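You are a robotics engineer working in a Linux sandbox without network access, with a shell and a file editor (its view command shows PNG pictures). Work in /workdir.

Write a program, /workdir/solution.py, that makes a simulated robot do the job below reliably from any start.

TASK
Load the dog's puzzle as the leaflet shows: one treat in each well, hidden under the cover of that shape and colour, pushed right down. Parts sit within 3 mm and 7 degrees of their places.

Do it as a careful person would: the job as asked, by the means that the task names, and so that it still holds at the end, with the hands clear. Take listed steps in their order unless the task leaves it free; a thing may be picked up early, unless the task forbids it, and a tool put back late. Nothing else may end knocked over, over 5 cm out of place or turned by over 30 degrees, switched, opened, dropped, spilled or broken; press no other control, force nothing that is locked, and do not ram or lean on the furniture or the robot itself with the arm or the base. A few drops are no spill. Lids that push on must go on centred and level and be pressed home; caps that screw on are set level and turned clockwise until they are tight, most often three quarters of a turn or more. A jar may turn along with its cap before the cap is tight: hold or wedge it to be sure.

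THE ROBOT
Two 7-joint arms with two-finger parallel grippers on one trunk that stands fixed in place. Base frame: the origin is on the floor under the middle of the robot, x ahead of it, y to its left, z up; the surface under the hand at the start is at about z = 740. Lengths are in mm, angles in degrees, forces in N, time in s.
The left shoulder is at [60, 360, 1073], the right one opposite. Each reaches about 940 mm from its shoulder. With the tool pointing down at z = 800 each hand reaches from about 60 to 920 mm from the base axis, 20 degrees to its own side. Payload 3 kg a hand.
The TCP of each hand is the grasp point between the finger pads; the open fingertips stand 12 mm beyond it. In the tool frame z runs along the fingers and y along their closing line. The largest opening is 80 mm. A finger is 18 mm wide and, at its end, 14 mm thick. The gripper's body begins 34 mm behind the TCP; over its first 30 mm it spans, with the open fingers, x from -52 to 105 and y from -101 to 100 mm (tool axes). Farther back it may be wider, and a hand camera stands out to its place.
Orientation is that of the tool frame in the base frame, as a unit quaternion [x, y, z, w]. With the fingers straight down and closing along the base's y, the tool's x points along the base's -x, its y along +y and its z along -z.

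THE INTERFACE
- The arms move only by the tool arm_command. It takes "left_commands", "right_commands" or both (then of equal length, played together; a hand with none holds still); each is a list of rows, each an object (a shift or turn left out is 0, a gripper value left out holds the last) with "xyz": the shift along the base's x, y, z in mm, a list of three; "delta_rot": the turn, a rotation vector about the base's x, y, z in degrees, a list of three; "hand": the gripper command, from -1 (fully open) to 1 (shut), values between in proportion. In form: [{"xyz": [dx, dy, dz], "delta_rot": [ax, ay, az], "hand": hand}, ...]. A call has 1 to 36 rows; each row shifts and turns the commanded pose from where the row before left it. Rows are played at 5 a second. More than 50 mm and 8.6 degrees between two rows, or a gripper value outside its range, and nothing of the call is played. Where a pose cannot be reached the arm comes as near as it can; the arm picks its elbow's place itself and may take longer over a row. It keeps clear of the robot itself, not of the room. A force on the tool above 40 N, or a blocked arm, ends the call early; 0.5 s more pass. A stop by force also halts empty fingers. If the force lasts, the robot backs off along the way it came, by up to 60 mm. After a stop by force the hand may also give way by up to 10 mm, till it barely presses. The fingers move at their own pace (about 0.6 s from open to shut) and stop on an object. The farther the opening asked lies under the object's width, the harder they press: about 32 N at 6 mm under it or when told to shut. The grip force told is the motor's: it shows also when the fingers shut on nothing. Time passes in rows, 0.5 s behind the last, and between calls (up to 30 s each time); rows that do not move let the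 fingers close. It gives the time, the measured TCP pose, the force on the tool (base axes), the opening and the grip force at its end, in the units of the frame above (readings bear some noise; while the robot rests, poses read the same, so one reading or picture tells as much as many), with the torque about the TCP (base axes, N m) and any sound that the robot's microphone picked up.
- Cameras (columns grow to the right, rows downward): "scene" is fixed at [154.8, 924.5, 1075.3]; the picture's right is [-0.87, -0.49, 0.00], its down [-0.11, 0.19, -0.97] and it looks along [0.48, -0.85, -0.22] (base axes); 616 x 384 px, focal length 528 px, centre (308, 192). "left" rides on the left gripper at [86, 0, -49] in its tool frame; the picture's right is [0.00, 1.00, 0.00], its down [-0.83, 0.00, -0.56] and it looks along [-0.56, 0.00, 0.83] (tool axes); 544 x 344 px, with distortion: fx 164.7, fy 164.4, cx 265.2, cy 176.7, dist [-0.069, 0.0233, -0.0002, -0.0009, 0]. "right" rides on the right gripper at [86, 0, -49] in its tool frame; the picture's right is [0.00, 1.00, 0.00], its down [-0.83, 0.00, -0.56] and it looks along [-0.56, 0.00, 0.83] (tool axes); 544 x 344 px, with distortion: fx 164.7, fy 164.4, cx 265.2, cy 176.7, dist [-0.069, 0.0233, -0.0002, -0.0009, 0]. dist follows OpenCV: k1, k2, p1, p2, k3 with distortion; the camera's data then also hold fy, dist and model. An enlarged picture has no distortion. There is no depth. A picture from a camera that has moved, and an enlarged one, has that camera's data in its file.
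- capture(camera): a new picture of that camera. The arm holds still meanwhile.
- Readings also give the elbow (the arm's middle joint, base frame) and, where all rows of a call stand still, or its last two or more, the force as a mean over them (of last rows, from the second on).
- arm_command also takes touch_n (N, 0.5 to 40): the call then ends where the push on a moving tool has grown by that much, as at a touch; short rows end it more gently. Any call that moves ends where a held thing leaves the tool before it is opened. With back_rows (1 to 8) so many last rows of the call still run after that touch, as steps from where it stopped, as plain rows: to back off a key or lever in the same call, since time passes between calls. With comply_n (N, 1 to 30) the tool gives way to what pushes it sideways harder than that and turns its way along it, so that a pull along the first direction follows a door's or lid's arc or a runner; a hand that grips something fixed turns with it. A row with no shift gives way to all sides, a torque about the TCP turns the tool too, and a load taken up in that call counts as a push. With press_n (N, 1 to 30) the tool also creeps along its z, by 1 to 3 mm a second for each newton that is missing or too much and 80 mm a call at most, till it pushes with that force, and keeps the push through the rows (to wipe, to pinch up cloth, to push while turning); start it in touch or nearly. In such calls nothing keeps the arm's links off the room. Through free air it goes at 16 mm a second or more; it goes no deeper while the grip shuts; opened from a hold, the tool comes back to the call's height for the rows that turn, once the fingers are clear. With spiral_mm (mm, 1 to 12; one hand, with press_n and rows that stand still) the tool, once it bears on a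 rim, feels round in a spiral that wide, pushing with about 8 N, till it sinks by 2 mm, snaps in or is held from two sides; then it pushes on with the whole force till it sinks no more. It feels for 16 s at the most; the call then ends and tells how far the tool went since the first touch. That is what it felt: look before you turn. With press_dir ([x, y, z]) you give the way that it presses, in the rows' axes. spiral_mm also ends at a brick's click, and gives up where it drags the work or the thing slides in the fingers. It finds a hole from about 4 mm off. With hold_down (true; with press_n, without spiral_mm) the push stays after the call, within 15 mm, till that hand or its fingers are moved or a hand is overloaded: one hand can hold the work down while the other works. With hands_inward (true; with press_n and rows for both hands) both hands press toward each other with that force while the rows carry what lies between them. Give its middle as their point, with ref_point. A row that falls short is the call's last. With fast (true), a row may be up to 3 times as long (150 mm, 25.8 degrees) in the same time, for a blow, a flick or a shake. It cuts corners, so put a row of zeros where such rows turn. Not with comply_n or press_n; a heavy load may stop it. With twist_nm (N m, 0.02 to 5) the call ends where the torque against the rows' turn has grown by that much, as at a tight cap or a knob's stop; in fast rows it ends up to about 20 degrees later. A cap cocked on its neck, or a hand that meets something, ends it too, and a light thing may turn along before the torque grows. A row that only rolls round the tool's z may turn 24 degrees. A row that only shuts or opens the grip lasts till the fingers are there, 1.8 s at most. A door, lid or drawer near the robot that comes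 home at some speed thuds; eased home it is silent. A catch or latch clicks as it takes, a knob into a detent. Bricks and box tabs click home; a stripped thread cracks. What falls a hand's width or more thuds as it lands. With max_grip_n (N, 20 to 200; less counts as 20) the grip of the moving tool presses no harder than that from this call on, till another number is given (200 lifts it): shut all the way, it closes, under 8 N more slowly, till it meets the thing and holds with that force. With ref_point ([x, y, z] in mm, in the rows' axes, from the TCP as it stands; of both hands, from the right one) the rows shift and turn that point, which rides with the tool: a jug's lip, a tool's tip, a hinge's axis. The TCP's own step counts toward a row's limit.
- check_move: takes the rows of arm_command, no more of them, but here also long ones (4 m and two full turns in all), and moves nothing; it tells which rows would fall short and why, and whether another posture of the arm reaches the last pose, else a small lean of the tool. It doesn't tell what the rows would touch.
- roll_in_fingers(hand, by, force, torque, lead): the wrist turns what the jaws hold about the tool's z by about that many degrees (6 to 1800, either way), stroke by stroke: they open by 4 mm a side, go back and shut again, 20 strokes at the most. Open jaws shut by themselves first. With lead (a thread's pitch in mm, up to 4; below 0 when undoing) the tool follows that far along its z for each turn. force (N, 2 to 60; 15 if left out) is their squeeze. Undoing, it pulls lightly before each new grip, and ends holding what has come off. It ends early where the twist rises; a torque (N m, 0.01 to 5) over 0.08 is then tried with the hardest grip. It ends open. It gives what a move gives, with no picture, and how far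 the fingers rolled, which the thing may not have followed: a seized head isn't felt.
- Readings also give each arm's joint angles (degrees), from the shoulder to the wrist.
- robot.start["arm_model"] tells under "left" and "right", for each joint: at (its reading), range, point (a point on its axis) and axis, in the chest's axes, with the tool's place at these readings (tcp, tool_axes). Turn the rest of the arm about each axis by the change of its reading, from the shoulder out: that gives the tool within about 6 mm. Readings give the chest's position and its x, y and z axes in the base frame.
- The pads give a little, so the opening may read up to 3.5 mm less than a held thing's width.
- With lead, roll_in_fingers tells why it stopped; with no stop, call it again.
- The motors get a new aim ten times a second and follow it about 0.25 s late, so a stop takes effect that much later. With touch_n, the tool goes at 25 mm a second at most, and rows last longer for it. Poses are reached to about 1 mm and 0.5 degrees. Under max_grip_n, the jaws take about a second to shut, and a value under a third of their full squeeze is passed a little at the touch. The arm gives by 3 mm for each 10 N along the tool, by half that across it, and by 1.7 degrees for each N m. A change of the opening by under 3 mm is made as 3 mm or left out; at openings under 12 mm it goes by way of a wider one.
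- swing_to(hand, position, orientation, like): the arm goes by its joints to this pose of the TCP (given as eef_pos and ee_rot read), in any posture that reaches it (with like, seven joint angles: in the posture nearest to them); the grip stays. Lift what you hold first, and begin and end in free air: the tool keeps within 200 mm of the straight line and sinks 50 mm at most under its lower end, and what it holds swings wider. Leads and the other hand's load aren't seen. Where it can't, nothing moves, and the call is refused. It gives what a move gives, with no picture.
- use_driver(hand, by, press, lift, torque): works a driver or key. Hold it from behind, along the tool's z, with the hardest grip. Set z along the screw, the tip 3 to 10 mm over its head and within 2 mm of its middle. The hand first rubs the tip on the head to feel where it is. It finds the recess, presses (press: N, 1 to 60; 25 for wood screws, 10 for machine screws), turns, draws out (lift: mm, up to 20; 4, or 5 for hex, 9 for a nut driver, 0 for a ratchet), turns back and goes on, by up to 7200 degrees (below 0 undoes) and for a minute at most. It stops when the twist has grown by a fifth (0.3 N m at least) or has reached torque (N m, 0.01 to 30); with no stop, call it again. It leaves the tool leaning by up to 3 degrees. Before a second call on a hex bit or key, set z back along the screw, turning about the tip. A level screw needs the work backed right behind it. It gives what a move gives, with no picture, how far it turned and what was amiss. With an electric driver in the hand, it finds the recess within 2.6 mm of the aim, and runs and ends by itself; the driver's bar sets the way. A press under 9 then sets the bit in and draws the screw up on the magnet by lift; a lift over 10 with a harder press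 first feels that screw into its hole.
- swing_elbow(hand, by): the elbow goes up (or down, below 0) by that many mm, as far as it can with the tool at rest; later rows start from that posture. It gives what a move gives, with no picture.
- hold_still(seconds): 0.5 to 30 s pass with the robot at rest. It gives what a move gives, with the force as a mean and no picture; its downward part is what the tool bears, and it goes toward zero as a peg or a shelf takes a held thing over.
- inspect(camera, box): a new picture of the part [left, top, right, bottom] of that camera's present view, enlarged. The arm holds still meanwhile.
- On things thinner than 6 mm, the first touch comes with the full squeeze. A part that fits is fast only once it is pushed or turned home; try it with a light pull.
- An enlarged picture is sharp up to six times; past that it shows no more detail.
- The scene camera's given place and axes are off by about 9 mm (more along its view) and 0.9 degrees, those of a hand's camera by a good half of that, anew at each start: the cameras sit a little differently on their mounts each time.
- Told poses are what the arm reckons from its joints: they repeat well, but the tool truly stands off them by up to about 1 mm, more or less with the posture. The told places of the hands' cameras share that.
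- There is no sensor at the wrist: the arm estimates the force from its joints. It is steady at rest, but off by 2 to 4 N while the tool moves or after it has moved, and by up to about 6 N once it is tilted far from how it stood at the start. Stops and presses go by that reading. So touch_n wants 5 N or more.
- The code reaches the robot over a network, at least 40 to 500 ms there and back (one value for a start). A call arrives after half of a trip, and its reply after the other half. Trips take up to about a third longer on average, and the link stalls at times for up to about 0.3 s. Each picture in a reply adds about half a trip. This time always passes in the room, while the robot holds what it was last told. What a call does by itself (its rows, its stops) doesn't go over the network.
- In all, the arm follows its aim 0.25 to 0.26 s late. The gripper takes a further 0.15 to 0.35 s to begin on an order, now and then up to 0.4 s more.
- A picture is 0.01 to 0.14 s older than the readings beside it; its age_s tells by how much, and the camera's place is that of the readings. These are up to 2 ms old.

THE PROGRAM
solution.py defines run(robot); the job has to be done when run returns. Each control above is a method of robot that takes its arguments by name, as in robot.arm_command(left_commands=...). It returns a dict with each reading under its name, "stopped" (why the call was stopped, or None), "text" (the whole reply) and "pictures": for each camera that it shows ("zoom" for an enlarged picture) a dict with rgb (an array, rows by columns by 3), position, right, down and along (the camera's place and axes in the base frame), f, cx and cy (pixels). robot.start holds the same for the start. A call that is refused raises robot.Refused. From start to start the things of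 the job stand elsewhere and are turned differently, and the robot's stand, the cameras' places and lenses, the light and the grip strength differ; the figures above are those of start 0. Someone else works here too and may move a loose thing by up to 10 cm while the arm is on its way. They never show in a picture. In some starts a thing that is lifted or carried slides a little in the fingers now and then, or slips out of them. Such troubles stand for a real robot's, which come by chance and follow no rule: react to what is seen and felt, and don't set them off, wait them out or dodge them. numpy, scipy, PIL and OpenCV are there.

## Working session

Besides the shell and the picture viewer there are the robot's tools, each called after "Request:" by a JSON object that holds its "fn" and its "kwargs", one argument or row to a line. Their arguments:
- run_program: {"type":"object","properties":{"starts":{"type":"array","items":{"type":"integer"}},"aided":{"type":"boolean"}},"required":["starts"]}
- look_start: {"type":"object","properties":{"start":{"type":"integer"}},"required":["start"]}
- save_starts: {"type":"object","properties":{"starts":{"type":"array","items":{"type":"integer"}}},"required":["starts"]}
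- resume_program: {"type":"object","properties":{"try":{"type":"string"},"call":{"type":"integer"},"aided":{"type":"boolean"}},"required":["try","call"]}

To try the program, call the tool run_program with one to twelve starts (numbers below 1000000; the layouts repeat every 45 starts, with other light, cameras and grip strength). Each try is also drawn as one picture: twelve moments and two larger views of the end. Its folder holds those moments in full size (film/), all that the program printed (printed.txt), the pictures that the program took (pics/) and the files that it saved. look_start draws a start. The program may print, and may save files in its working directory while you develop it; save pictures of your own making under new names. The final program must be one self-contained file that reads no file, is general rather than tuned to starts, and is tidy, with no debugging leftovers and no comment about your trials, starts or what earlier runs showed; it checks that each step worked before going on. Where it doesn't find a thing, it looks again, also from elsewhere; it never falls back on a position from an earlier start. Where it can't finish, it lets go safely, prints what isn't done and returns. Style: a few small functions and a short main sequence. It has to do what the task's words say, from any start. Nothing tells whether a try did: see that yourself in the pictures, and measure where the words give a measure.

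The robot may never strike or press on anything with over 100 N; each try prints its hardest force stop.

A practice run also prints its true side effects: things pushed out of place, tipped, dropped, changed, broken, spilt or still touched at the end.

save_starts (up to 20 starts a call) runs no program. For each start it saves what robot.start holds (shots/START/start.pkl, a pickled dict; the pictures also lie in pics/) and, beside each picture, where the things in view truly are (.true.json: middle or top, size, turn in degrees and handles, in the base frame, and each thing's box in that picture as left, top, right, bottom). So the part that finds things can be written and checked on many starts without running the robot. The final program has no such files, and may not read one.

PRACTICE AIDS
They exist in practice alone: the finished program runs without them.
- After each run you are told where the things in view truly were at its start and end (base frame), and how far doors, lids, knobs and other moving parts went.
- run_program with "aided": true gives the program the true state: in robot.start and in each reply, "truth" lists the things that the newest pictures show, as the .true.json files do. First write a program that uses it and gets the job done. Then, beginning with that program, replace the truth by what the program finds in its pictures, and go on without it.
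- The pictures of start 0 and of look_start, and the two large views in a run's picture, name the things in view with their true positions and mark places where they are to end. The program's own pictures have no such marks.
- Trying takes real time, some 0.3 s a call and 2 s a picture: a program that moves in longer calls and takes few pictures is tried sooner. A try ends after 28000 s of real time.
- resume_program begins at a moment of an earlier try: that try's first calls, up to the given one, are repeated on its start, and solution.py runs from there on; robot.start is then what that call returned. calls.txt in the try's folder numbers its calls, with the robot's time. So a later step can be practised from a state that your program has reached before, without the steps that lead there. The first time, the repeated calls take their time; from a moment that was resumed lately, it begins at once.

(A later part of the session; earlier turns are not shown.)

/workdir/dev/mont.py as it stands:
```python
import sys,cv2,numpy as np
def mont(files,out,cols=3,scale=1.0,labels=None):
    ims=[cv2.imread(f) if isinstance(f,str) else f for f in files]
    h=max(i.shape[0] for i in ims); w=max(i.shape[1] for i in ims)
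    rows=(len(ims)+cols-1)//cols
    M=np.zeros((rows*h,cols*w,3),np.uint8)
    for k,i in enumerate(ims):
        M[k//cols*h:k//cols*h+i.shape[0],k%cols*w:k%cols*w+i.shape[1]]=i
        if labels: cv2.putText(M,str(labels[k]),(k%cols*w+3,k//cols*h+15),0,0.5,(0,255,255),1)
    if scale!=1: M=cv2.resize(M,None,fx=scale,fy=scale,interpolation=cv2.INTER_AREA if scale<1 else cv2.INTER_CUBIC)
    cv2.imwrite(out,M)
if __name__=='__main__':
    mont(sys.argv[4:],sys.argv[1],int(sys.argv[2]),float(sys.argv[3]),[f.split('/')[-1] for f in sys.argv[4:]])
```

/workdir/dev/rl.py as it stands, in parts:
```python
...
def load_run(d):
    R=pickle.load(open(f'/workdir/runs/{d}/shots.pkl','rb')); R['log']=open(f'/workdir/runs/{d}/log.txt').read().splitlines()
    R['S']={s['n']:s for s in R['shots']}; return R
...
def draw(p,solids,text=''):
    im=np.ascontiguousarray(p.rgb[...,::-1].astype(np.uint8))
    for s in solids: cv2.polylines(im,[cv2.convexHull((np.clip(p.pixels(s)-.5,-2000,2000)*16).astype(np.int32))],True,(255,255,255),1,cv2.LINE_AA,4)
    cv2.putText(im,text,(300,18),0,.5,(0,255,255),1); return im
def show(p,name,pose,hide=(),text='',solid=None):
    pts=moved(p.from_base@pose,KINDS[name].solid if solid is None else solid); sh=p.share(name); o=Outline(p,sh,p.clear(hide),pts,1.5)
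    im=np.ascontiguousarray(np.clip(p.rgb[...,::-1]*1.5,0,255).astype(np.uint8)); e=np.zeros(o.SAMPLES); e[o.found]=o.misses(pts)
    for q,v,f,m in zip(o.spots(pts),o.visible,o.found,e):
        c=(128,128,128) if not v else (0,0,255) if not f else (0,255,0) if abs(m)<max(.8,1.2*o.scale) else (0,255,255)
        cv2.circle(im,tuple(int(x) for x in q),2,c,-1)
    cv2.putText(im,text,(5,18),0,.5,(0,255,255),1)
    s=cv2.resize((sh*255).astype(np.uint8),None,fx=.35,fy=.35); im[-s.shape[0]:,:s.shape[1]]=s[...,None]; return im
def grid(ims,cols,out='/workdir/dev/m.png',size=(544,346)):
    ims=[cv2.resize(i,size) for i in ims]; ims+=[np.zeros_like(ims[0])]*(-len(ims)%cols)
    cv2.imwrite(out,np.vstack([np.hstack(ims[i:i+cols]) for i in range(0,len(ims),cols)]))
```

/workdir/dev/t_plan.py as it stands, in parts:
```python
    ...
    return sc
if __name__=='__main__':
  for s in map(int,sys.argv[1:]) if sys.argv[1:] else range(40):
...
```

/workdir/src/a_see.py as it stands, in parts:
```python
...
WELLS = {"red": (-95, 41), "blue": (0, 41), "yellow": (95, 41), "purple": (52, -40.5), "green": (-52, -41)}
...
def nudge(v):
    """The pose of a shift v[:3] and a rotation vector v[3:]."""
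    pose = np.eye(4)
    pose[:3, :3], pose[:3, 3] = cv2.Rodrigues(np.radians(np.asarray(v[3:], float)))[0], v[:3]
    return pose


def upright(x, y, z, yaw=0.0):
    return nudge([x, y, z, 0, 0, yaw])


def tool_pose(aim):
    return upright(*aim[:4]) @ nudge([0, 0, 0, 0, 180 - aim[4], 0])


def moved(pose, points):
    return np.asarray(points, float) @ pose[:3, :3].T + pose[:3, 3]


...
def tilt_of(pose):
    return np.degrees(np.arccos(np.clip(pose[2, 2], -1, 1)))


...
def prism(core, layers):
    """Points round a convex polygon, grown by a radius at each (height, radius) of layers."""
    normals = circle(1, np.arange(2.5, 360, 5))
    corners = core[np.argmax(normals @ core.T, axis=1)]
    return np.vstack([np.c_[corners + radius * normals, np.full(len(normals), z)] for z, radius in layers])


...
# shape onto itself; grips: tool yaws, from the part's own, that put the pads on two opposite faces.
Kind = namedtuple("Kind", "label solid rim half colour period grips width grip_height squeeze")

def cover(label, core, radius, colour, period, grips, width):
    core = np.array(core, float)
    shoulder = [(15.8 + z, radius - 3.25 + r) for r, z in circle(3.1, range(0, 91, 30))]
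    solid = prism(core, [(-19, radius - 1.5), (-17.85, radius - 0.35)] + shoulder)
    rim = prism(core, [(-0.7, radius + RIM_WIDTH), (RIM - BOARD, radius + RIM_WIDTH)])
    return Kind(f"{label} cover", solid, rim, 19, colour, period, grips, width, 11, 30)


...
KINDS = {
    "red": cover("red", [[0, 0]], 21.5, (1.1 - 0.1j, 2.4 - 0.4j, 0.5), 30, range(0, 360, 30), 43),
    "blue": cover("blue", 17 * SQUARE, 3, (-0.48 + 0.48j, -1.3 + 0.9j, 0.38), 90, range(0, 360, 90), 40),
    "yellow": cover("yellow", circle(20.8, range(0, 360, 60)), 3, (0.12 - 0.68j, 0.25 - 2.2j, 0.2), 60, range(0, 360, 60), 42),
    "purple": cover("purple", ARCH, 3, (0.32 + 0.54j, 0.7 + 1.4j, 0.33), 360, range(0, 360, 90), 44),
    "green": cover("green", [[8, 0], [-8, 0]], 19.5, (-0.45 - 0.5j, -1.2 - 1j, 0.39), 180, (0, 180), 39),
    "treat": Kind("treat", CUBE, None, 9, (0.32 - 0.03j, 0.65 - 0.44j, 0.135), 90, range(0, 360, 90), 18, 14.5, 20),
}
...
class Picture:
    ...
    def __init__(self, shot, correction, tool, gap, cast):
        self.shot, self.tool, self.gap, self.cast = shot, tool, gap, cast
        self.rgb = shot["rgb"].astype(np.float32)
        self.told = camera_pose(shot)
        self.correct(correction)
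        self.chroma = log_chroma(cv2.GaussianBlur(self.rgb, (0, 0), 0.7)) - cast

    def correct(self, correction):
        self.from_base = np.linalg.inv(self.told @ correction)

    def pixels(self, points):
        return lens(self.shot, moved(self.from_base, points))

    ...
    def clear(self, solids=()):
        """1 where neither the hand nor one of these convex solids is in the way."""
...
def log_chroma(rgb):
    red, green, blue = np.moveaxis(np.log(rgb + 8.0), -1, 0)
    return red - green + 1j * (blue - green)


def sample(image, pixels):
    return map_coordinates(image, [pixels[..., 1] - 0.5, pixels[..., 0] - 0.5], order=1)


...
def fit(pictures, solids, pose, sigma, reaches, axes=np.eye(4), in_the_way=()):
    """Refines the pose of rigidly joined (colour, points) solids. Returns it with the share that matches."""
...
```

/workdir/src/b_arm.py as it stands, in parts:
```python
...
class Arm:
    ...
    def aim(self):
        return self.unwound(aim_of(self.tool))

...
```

```bash
cd /workdir/dev; cat > drops.py <<'E'
from rl import *
def drops(pref='014'):
    for d in sorted(glob.glob(f'/workdir/runs/{pref}_*')):
        d=d.split('/')[-1]; R=load_run(d)
        for l in R['log']:
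            w=l.split()
            if w and w[0]=='DROP' and len(w)>4 and float(w[4])<850: yield d,R,w[1],np.array(w[2:6],float),[int(x) for x in w[10:]]
if __name__=='__main__':
    ims=[]
    for d,R,n,c,ns in drops():
        for k in ns: 
            im=np.ascontiguousarray(R['S'][k]['shot']['rgb'][...,::-1]); cv2.putText(im,f'{d[4:]} {k}',(5,25),0,.9,(0,255,255),2); ims.append(im)
    grid(ims,8,size=(240,152))
E
python3 drops.py
```

```text
(no output)
```

View /workdir/dev/m.png

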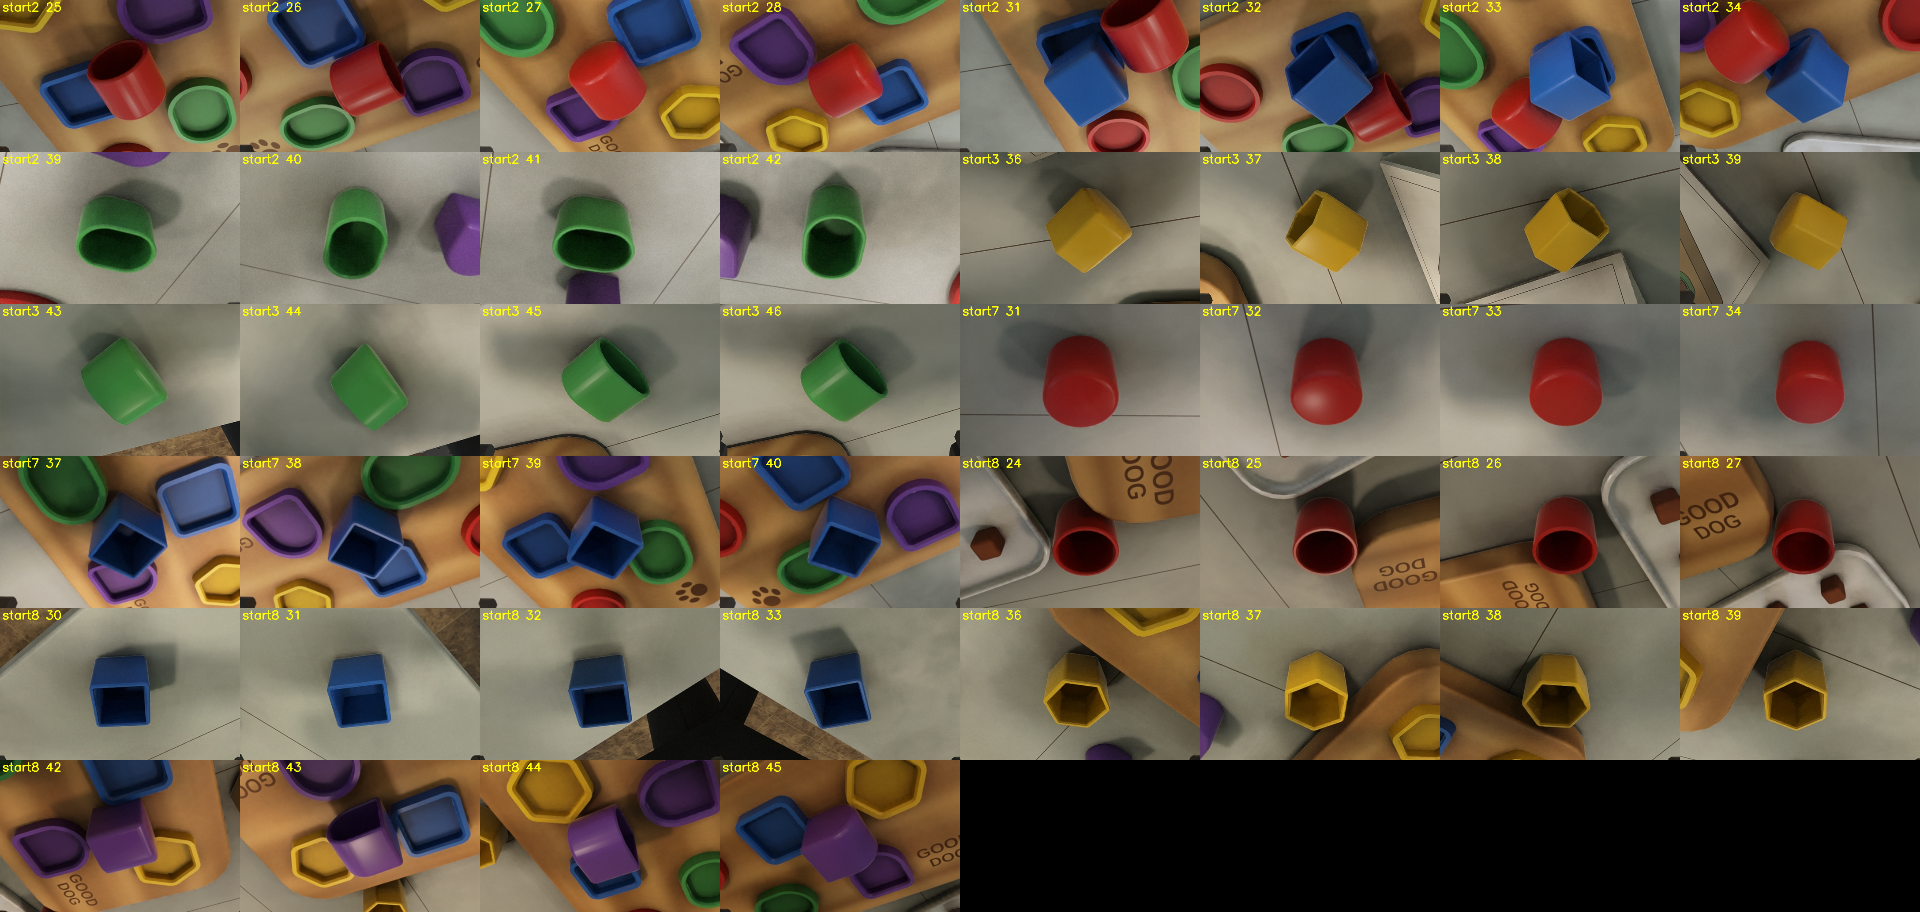

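```bash
cd /workdir; python3 - <<'E'
s=open('src/a_see.py').read()
s=s.replace('''        self.chroma = log_chroma(cv2.GaussianBlur(self.rgb, (0, 0), 0.7)) - cast
''','''        self.chroma = log_chroma(cv2.GaussianBlur(self.rgb, (0, 0), 0.7)) - cast
        self.share = lru_cache(None)(self.share)
''')
s=s.replace('''    def pixels(self, points):''','''    def eye(self, pose):
        """The camera's place in the frame of that pose."""
        return np.linalg.inv(self.from_base @ pose)[:3, 3]

    def pixels(self, points):''')
s+='''

def fit_fallen(pictures, name, pose, in_the_way):
    """The best pose of a part that lies near that one, in any attitude."""
    solids, sigma = [(name, KINDS[name].solid)], [10, 10, 10, 20, 20, 20]
    leans = [(0, 0), *product(range(0, 360, 60), [45]), *product(range(0, 180, 30), [90])]
    starts = [upright(*pose[:3, 3], heading) @ pitched(lean) @ upright(0, 0, 0, spin)
              for heading, lean in leans for spin in range(0, KINDS[name].period, 45)]
    rough = [fit(pictures, solids, start, sigma, [20, 12, 7, 4], in_the_way=in_the_way) for start in starts]
    rough.sort(key=lambda found: -found[1])
    pose, match = max((fit(pictures, solids, start, sigma, [6, 4, 3, 2, 1.5], in_the_way=in_the_way)
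                       for start, _ in rough[:6]), key=lambda found: found[1])
    if name == "treat":
        faces = [pose @ upright(0, 0, 0, yaw) @ pitched(lean) for yaw in (0, 90) for lean in (0, 90, 180, 270)]
        return min(faces, key=tilt_of), match
    return min(pose, pose @ pitched(180), key=lambda pose: hollowness(pictures, name, pose)), match


def hollowness(pictures, name, pose):
    """Above 0 where the end taken for a cover's top is its open one, being darker within than at its edge."""
    kind, votes = KINDS[name], []
    for picture in pictures:
        eye = picture.eye(pose)
        end = np.sign(eye[2])
        if abs(eye[2]) - kind.half > 0.3 * np.linalg.norm(eye):
            edge = kind.lip * [1, 1, end]
            inside = np.vstack([edge * [scale, scale, 1] for scale in (0.2, 0.4, 0.6, 0.8)])
            light = [sample(picture.rgb.max(axis=2), picture.pixels(moved(pose, spots))) + 8 for spots in (edge, inside)]
            votes.append(end * (np.log(np.percentile(light[0], 60) / np.percentile(light[1], 30)) - 0.35))
            VOTES.append((end,round(end*votes[-1]+.35,2)))
    return np.mean(votes) if votes else 0
VOTES=[]
'''
s=s.replace('''def tool_pose(aim):
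    return upright(*aim[:4]) @ nudge([0, 0, 0, 0, 180 - aim[4], 0])
''','''def pitched(angle):
    return nudge([0, 0, 0, 0, angle, 0])


def tool_pose(aim):
    return upright(*aim[:4]) @ pitched(180 - aim[4])
''')
s=s.replace('"label solid rim half colour period grips width grip_height squeeze"','"label solid lip rim half colour period grips width grip_height squeeze"')
s=s.replace('return Kind(f"{label} cover", solid, rim,','return Kind(f"{label} cover", solid, prism(core, [(19, radius - 1.9)]), rim,').replace('CUBE, None, 9','CUBE, None, None, 9')
open('src/a_see.py','w').write(s)
E
cd dev; cat > t11.py <<'E'
from drops import *
rng=np.random.default_rng(0); ims=[]
for d,R,n,c,ns in drops():
    ps=[P(R,k) for k in ns]; t0=time.time(); g=upright(*(c[:3]+rng.uniform(-8,8,3)))
    rim=moved(R['board']@upright(*WELLS[n],0),KINDS[n].rim)
    pose,m=fit_fallen(ps,n,g,[rim]); VOTES.clear(); h=hollowness(ps,n,pose)
    print(d,n,pose[:3,3]-c[:3],'tilt %.0f match %.2f hollow %.2f'%(tilt_of(pose),m,h),[(int(a),float(b)) for a,b in VOTES],'%.1fs'%(time.time()-t0))
    ims+=[draw(p,[moved(pose,KINDS[n].solid),moved(pose,KINDS[n].lip)]) for p in ps]
grid(ims,8,size=(240,152))
E
python3 t11.py
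```

```text
014_start2 red [0.02 0.38 0.58] tilt 90 match 0.86 hollow -0.17 [(-1, 0.48), (1, 0.14)] 1.6s
014_start2 blue [-1.41  0.85  0.5 ] tilt 95 match 0.90 hollow -0.44 [(-1, 0.84), (-1, 0.74)] 2.5s
014_start2 green [1.02 0.07 1.85] tilt 179 match 0.95 hollow -1.04 [(-1, 1.34), (-1, 1.24), (-1, 1.38), (-1, 1.58)] 4.3s
014_start3 yellow [-1.66  0.24  0.11] tilt 90 match 0.90 hollow -0.15 [(1, 0.2)] 2.5s
014_start3 green [-1.64  0.86 -0.43] tilt 89 match 0.98 hollow -0.10 [(-1, 0.45)] 4.4s
014_start7 red [ 0.27  0.63 -0.81] tilt 0 match 1.00 hollow -0.32 [(1, 0.04), (1, -0.01), (1, 0.03), (1, 0.06)] 1.8s
014_start7 blue [0.76 0.63 1.08] tilt 89 match 0.56 hollow -0.05 [(-1, 0.48), (1, 0.38)] 2.3s
014_start8 red [ 0.34 -0.4   1.52] tilt 178 match 0.72 hollow -0.94 [(-1, 1.41), (-1, 1.51), (-1, 1.3), (-1, 0.93)] 1.7s
014_start8 blue [ 0.57 -0.23  2.09] tilt 180 match 0.95 hollow -1.05 [(-1, 1.52), (-1, 0.94), (-1, 1.7), (-1, 1.44)] 2.5s
014_start8 yellow [ 0.82 -0.28  1.96] tilt 180 match 0.81 hollow -0.61 [(-1, 1.19), (-1, 0.43), (-1, 1.25), (-1, 0.96)] 2.5s
014_start8 purple [-0.2  -0.37  0.74] tilt 90 match 0.84 hollow -0.28 [(-1, 0.73), (1, 0.17)] 8.2s
```

```bash
cd /workdir; python3 - <<'E'
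s=open('src/a_see.py').read()
a=s.index("def fit_fallen")
s=s[:a]+'''def fit_fallen(pictures, name, pose, in_the_way):
    """The best pose of a part that lies near that one, in any attitude."""
    def fits(starts, reaches):
        return [fit(pictures, [(name, KINDS[name].solid)], start, [10, 10, 10, 20, 20, 20], reaches,
                    in_the_way=in_the_way) for start in starts]

    leans = [(0, 0), *product(range(0, 360, 60), [45]), *product(range(0, 180, 30), [90])]
    starts = [upright(*pose[:3, 3], heading) @ pitched(lean) @ upright(0, 0, 0, spin)
              for heading, lean in leans for spin in range(0, KINDS[name].period, 45)]
    rough = sorted(fits(starts, [20, 12, 7, 4]), key=lambda found: -found[1])
    pose, match = max(fits([start for start, _ in rough[:6]], [6, 4, 3, 2, 1.5]), key=lambda found: found[1])
    faces = [pose @ upright(0, 0, 0, yaw) @ pitched(lean) for yaw in (0, 90) for lean in (0, 90, 180, 270)]
    if name == "treat":
        return min(faces, key=tilt_of), match
    return max(fits(faces, [4, 3, 2, 1.5]), key=lambda found: found[1] - hollowness(pictures, name, found[0]))


def hollowness(pictures, name, pose):
    """Above 0 where the end taken for a cover's top is its open one, being darker within than at its edge."""
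    kind, votes = KINDS[name], []
    for picture in pictures:
        eye = picture.eye(pose)
        end = np.sign(eye[2])
        if abs(eye[2]) - kind.half > 0.15 * np.linalg.norm(eye):
            edge = kind.lip * [1, 1, end]
            inside = np.vstack([edge * [scale, scale, 1] for scale in (0.2, 0.4, 0.6, 0.8)])
            light = [sample(picture.rgb.max(axis=2), picture.pixels(moved(pose, spots))) + 8 for spots in (edge, inside)]
            votes.append(end * np.clip(np.log(np.percentile(light[0], 60) / np.percentile(light[1], 30)) - 0.35, -0.3, 0.3))
            al=sample(picture.rgb.max(axis=2), picture.pixels(moved(pose, kind.solid*.8)))+8
            VOTES.append((end,round(np.log(np.percentile(light[0], 60) / np.percentile(light[1], 30)),2),round(np.log(np.percentile(al,80)/np.percentile(light[1],30)),2),round(np.log(np.percentile(np.r_[light[0],light[1]],90)/np.percentile(light[1],15)),2)))
    return np.mean(votes) if votes else 0
VOTES=[]
'''
open('src/a_see.py','w').write(s)
E
cd dev; sed -i 's/\[(int(a),float(b)) for a,b in VOTES\]/" ".join("%+d:%.2f,%.2f,%.2f"%v for v in VOTES)/' t11.py; python3 t11.py
```

```text
014_start2 red [-0.59  0.19  0.59] tilt 91 match 0.86 hollow -0.29 -1:0.64,1.47,0.67 -1:0.79,1.24,0.76 +1:0.08,0.24,0.26 +1:0.02,0.13,0.15 2.7s
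014_start2 blue [-0.84  0.54  0.96] tilt 15 match 0.82 hollow -0.30 +1:0.05,0.04,0.05 +1:0.05,0.02,0.06 +1:-0.04,0.12,0.02 +1:0.04,0.15,0.16 3.8s
014_start2 green [0.98 0.06 1.08] tilt 179 match 0.94 hollow -0.30 -1:1.33,0.98,1.40 -1:1.19,1.05,1.26 -1:1.43,1.10,1.51 -1:1.58,0.95,1.69 5.8s
014_start3 yellow [-1.3  -0.29  0.11] tilt 90 match 0.90 hollow -0.28 +1:0.06,0.44,0.35 -1:0.72,0.94,0.69 -1:0.56,0.93,0.56 +1:0.05,0.48,0.24 3.6s
014_start3 green [-1.43  0.29 -0.38] tilt 89 match 0.98 hollow -0.19 +1:0.12,0.26,0.20 -1:0.50,1.04,0.61 -1:0.53,1.09,0.65 5.5s
014_start7 red [ 0.27  0.64 -0.8 ] tilt 0 match 0.99 hollow -0.30 +1:0.05,0.04,0.08 +1:-0.01,0.04,0.19 +1:0.03,0.03,0.05 +1:0.06,0.06,0.09 2.9s
014_start7 blue [0.54 0.49 0.81] tilt 179 match 0.53 hollow -0.30 -1:1.62,0.94,1.59 -1:1.31,0.74,1.68 -1:1.25,1.05,1.65 -1:0.99,0.68,1.08 3.9s
014_start8 red [ 0.38 -0.38  0.62] tilt 178 match 0.66 hollow -0.30 -1:1.40,1.10,1.48 -1:1.51,0.92,1.57 -1:1.35,1.06,1.42 -1:1.01,0.76,1.07 2.5s
014_start8 blue [ 0.6  -0.24  1.33] tilt 180 match 0.95 hollow -0.30 -1:1.44,1.12,1.55 -1:0.92,0.47,0.94 -1:1.51,0.77,1.59 -1:1.42,1.15,1.52 3.4s
014_start8 yellow [ 0.8  -0.32  1.22] tilt 179 match 0.81 hollow -0.30 -1:1.34,0.67,1.51 -1:0.88,0.91,0.91 -1:1.35,1.16,1.51 -1:1.14,0.76,1.40 3.5s
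014_start8 purple [-0.23 -1.02  0.72] tilt 90 match 0.84 hollow -0.27 -1:0.73,1.49,0.71 -1:0.71,1.41,0.76 +1:0.14,0.38,0.25 9.5s
```

```bash
cd /workdir; python3 - <<'E'
s=open('src/a_see.py').read()
a=s.index("def hollowness")
s=s[:a]+'''def hollow_below(pictures, name, pose):
    """How well the views bear out that a cover is open at its foot and not at its top: a cavity looks dark."""
    kind, votes = KINDS[name], []
    for picture in pictures:
        eye = picture.eye(pose)
        if abs(eye[2]) - kind.half > 0.15 * np.linalg.norm(eye):
            edge = kind.lip * [1, 1, np.sign(eye[2])]
            within = np.vstack([edge * [scale, scale, 1] for scale in (0.2, 0.4, 0.6, 0.8)])
            logs = [np.log(sample(picture.rgb.max(axis=2), picture.pixels(moved(pose, spots))) + 8)
                    for spots in (edge, 0.8 * kind.solid, within)]
            dark = (np.percentile(logs[0], 60) + np.percentile(logs[1], 80)) / 2 - np.percentile(logs[2], 30) - 0.47
            votes.append(min(dark, 0.4) if eye[2] < 0 else -max(dark, 0))
    return sum(votes) / len(pictures)
'''
s=s.replace("found[1] - hollowness(","found[1] + hollow_below(")
open('src/a_see.py','w').write(s)
E
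cd dev; cat > t11.py <<'E'
from drops import *
rng=np.random.default_rng(0); ims=[]
for d,R,n,c,ns in drops():
    ps=[P(R,k) for k in ns]; t0=time.time(); g=upright(*(c[:3]+rng.uniform(-10,10,3)))
    rim=moved(R['board']@upright(*WELLS[n],0),KINDS[n].rim)
    pose,m=fit_fallen(ps,n,g,[rim]); h=hollow_below(ps,n,pose)
    print(d,n,pose[:3,3]-c[:3],'tilt %.0f match %.2f hollow %.2f'%(tilt_of(pose),m,h),'%.1fs'%(time.time()-t0))
    if m<.75: ims+=[show(p,n,pose,[rim]) for p in ps]
grid(ims,4,size=(480,305))
E
python3 t11.py
```

```text
014_start2 red [-0.61  0.26  0.53] tilt 91 match 0.85 hollow 0.20 2.6s
014_start2 blue [-1.11  0.29  0.43] tilt 95 match 0.87 hollow 0.03 3.9s
014_start2 green [0.98 0.06 1.08] tilt 179 match 0.94 hollow 0.40 5.5s
014_start3 yellow [-1.3  -0.29  0.11] tilt 90 match 0.90 hollow 0.16 3.5s
014_start3 green [-1.43  0.29 -0.38] tilt 89 match 0.98 hollow 0.16 5.3s
014_start7 red [ 0.26  0.64 -0.81] tilt 0 match 0.99 hollow 0.00 2.8s
014_start7 blue [0.53 0.49 0.81] tilt 179 match 0.53 hollow 0.39 3.7s
014_start8 red [ 0.38 -0.38  0.61] tilt 178 match 0.65 hollow 0.40 2.7s
014_start8 blue [ 0.6  -0.24  1.33] tilt 180 match 0.95 hollow 0.36 3.6s
014_start8 yellow [ 0.8  -0.31  1.21] tilt 179 match 0.81 hollow 0.40 3.6s
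014_start8 purple [-0.23 -1.02  0.72] tilt 90 match 0.84 hollow 0.20 8.9s
```

View /workdir/dev/m.png

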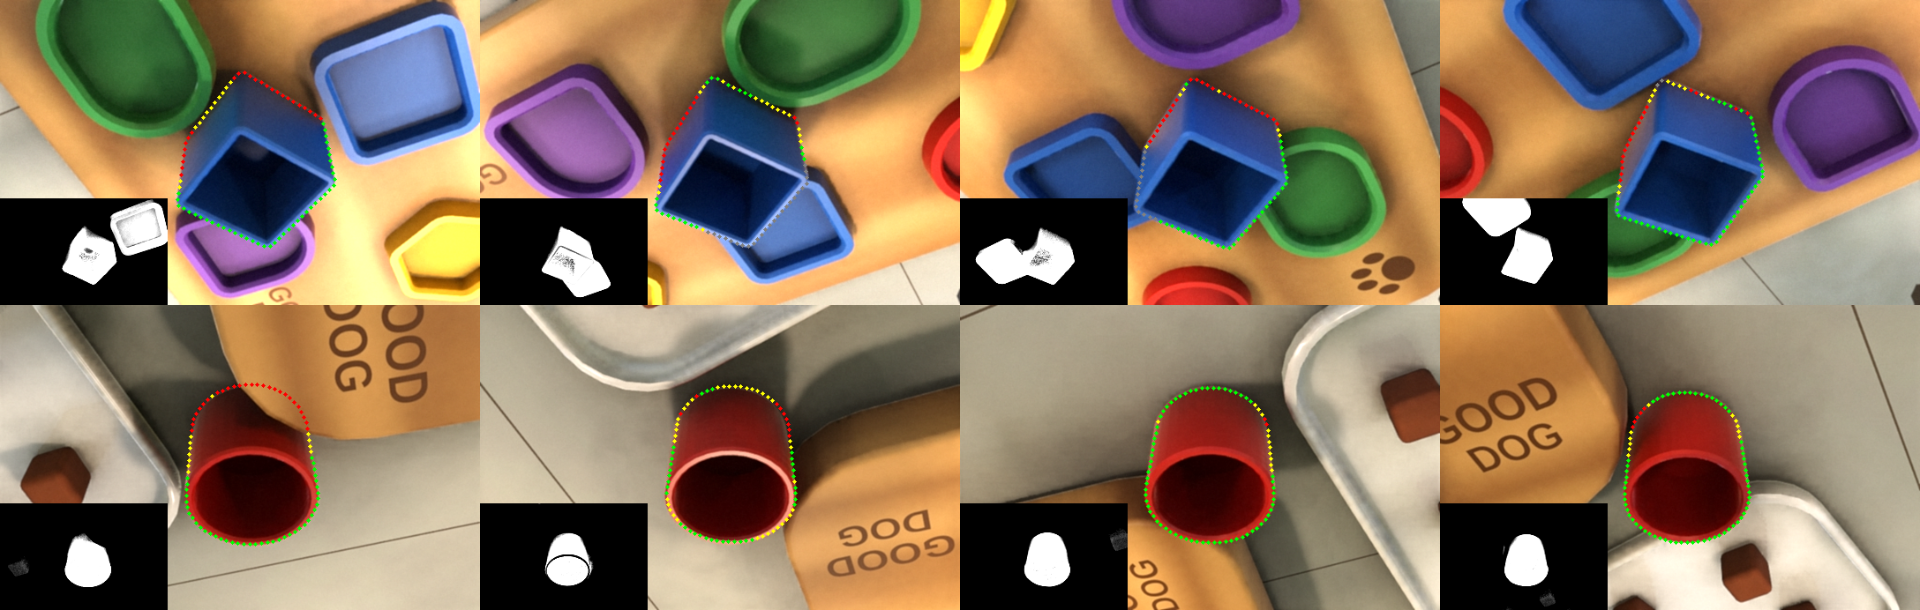

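```bash
cd /workdir/dev; cat > t12.py <<'E'
from drops import *
for d,R,n,c,ns in drops():
    if (d,n)!=('014_start2','blue'): continue
    ps=[P(R,k) for k in ns]; rim=moved(R['board']@upright(*WELLS[n],0),KINDS[n].rim)
    pose,m=fit_fallen(ps,n,upright(*c[:3]),[rim]); kind=KINDS[n]
    for picture in ps:
        eye = picture.eye(pose); edge = kind.lip * [1, 1, np.sign(eye[2])]
        within = np.vstack([edge * [scale, scale, 1] for scale in (0.2, 0.4, 0.6, 0.8)])
        logs = [np.log(sample(picture.rgb.max(axis=2), picture.pixels(moved(pose, spots))) + 8) for spots in (edge, 0.8 * kind.solid, within)]
        print((abs(eye[2])-19)/np.linalg.norm(eye),np.sign(eye[2]),np.percentile(logs[0], 60)-np.percentile(logs[2], 30), np.percentile(logs[1], 80)- np.percentile(logs[2], 30))
    grid([draw(p,[moved(pose,kind.solid),moved(pose,kind.lip),moved(pose,kind.lip*[1,1,-1])]) for p in ps],4,size=(480,305))
E
python3 t12.py
```

```text
0.18584496989381638 1.0 0.7581649 0.92719173
0.4423835391938894 -1.0 0.85886836 0.9628556
0.3751263735851337 -1.0 0.79830885 1.0038867
0.26597464836715806 1.0 0.5684662 0.9975929
```

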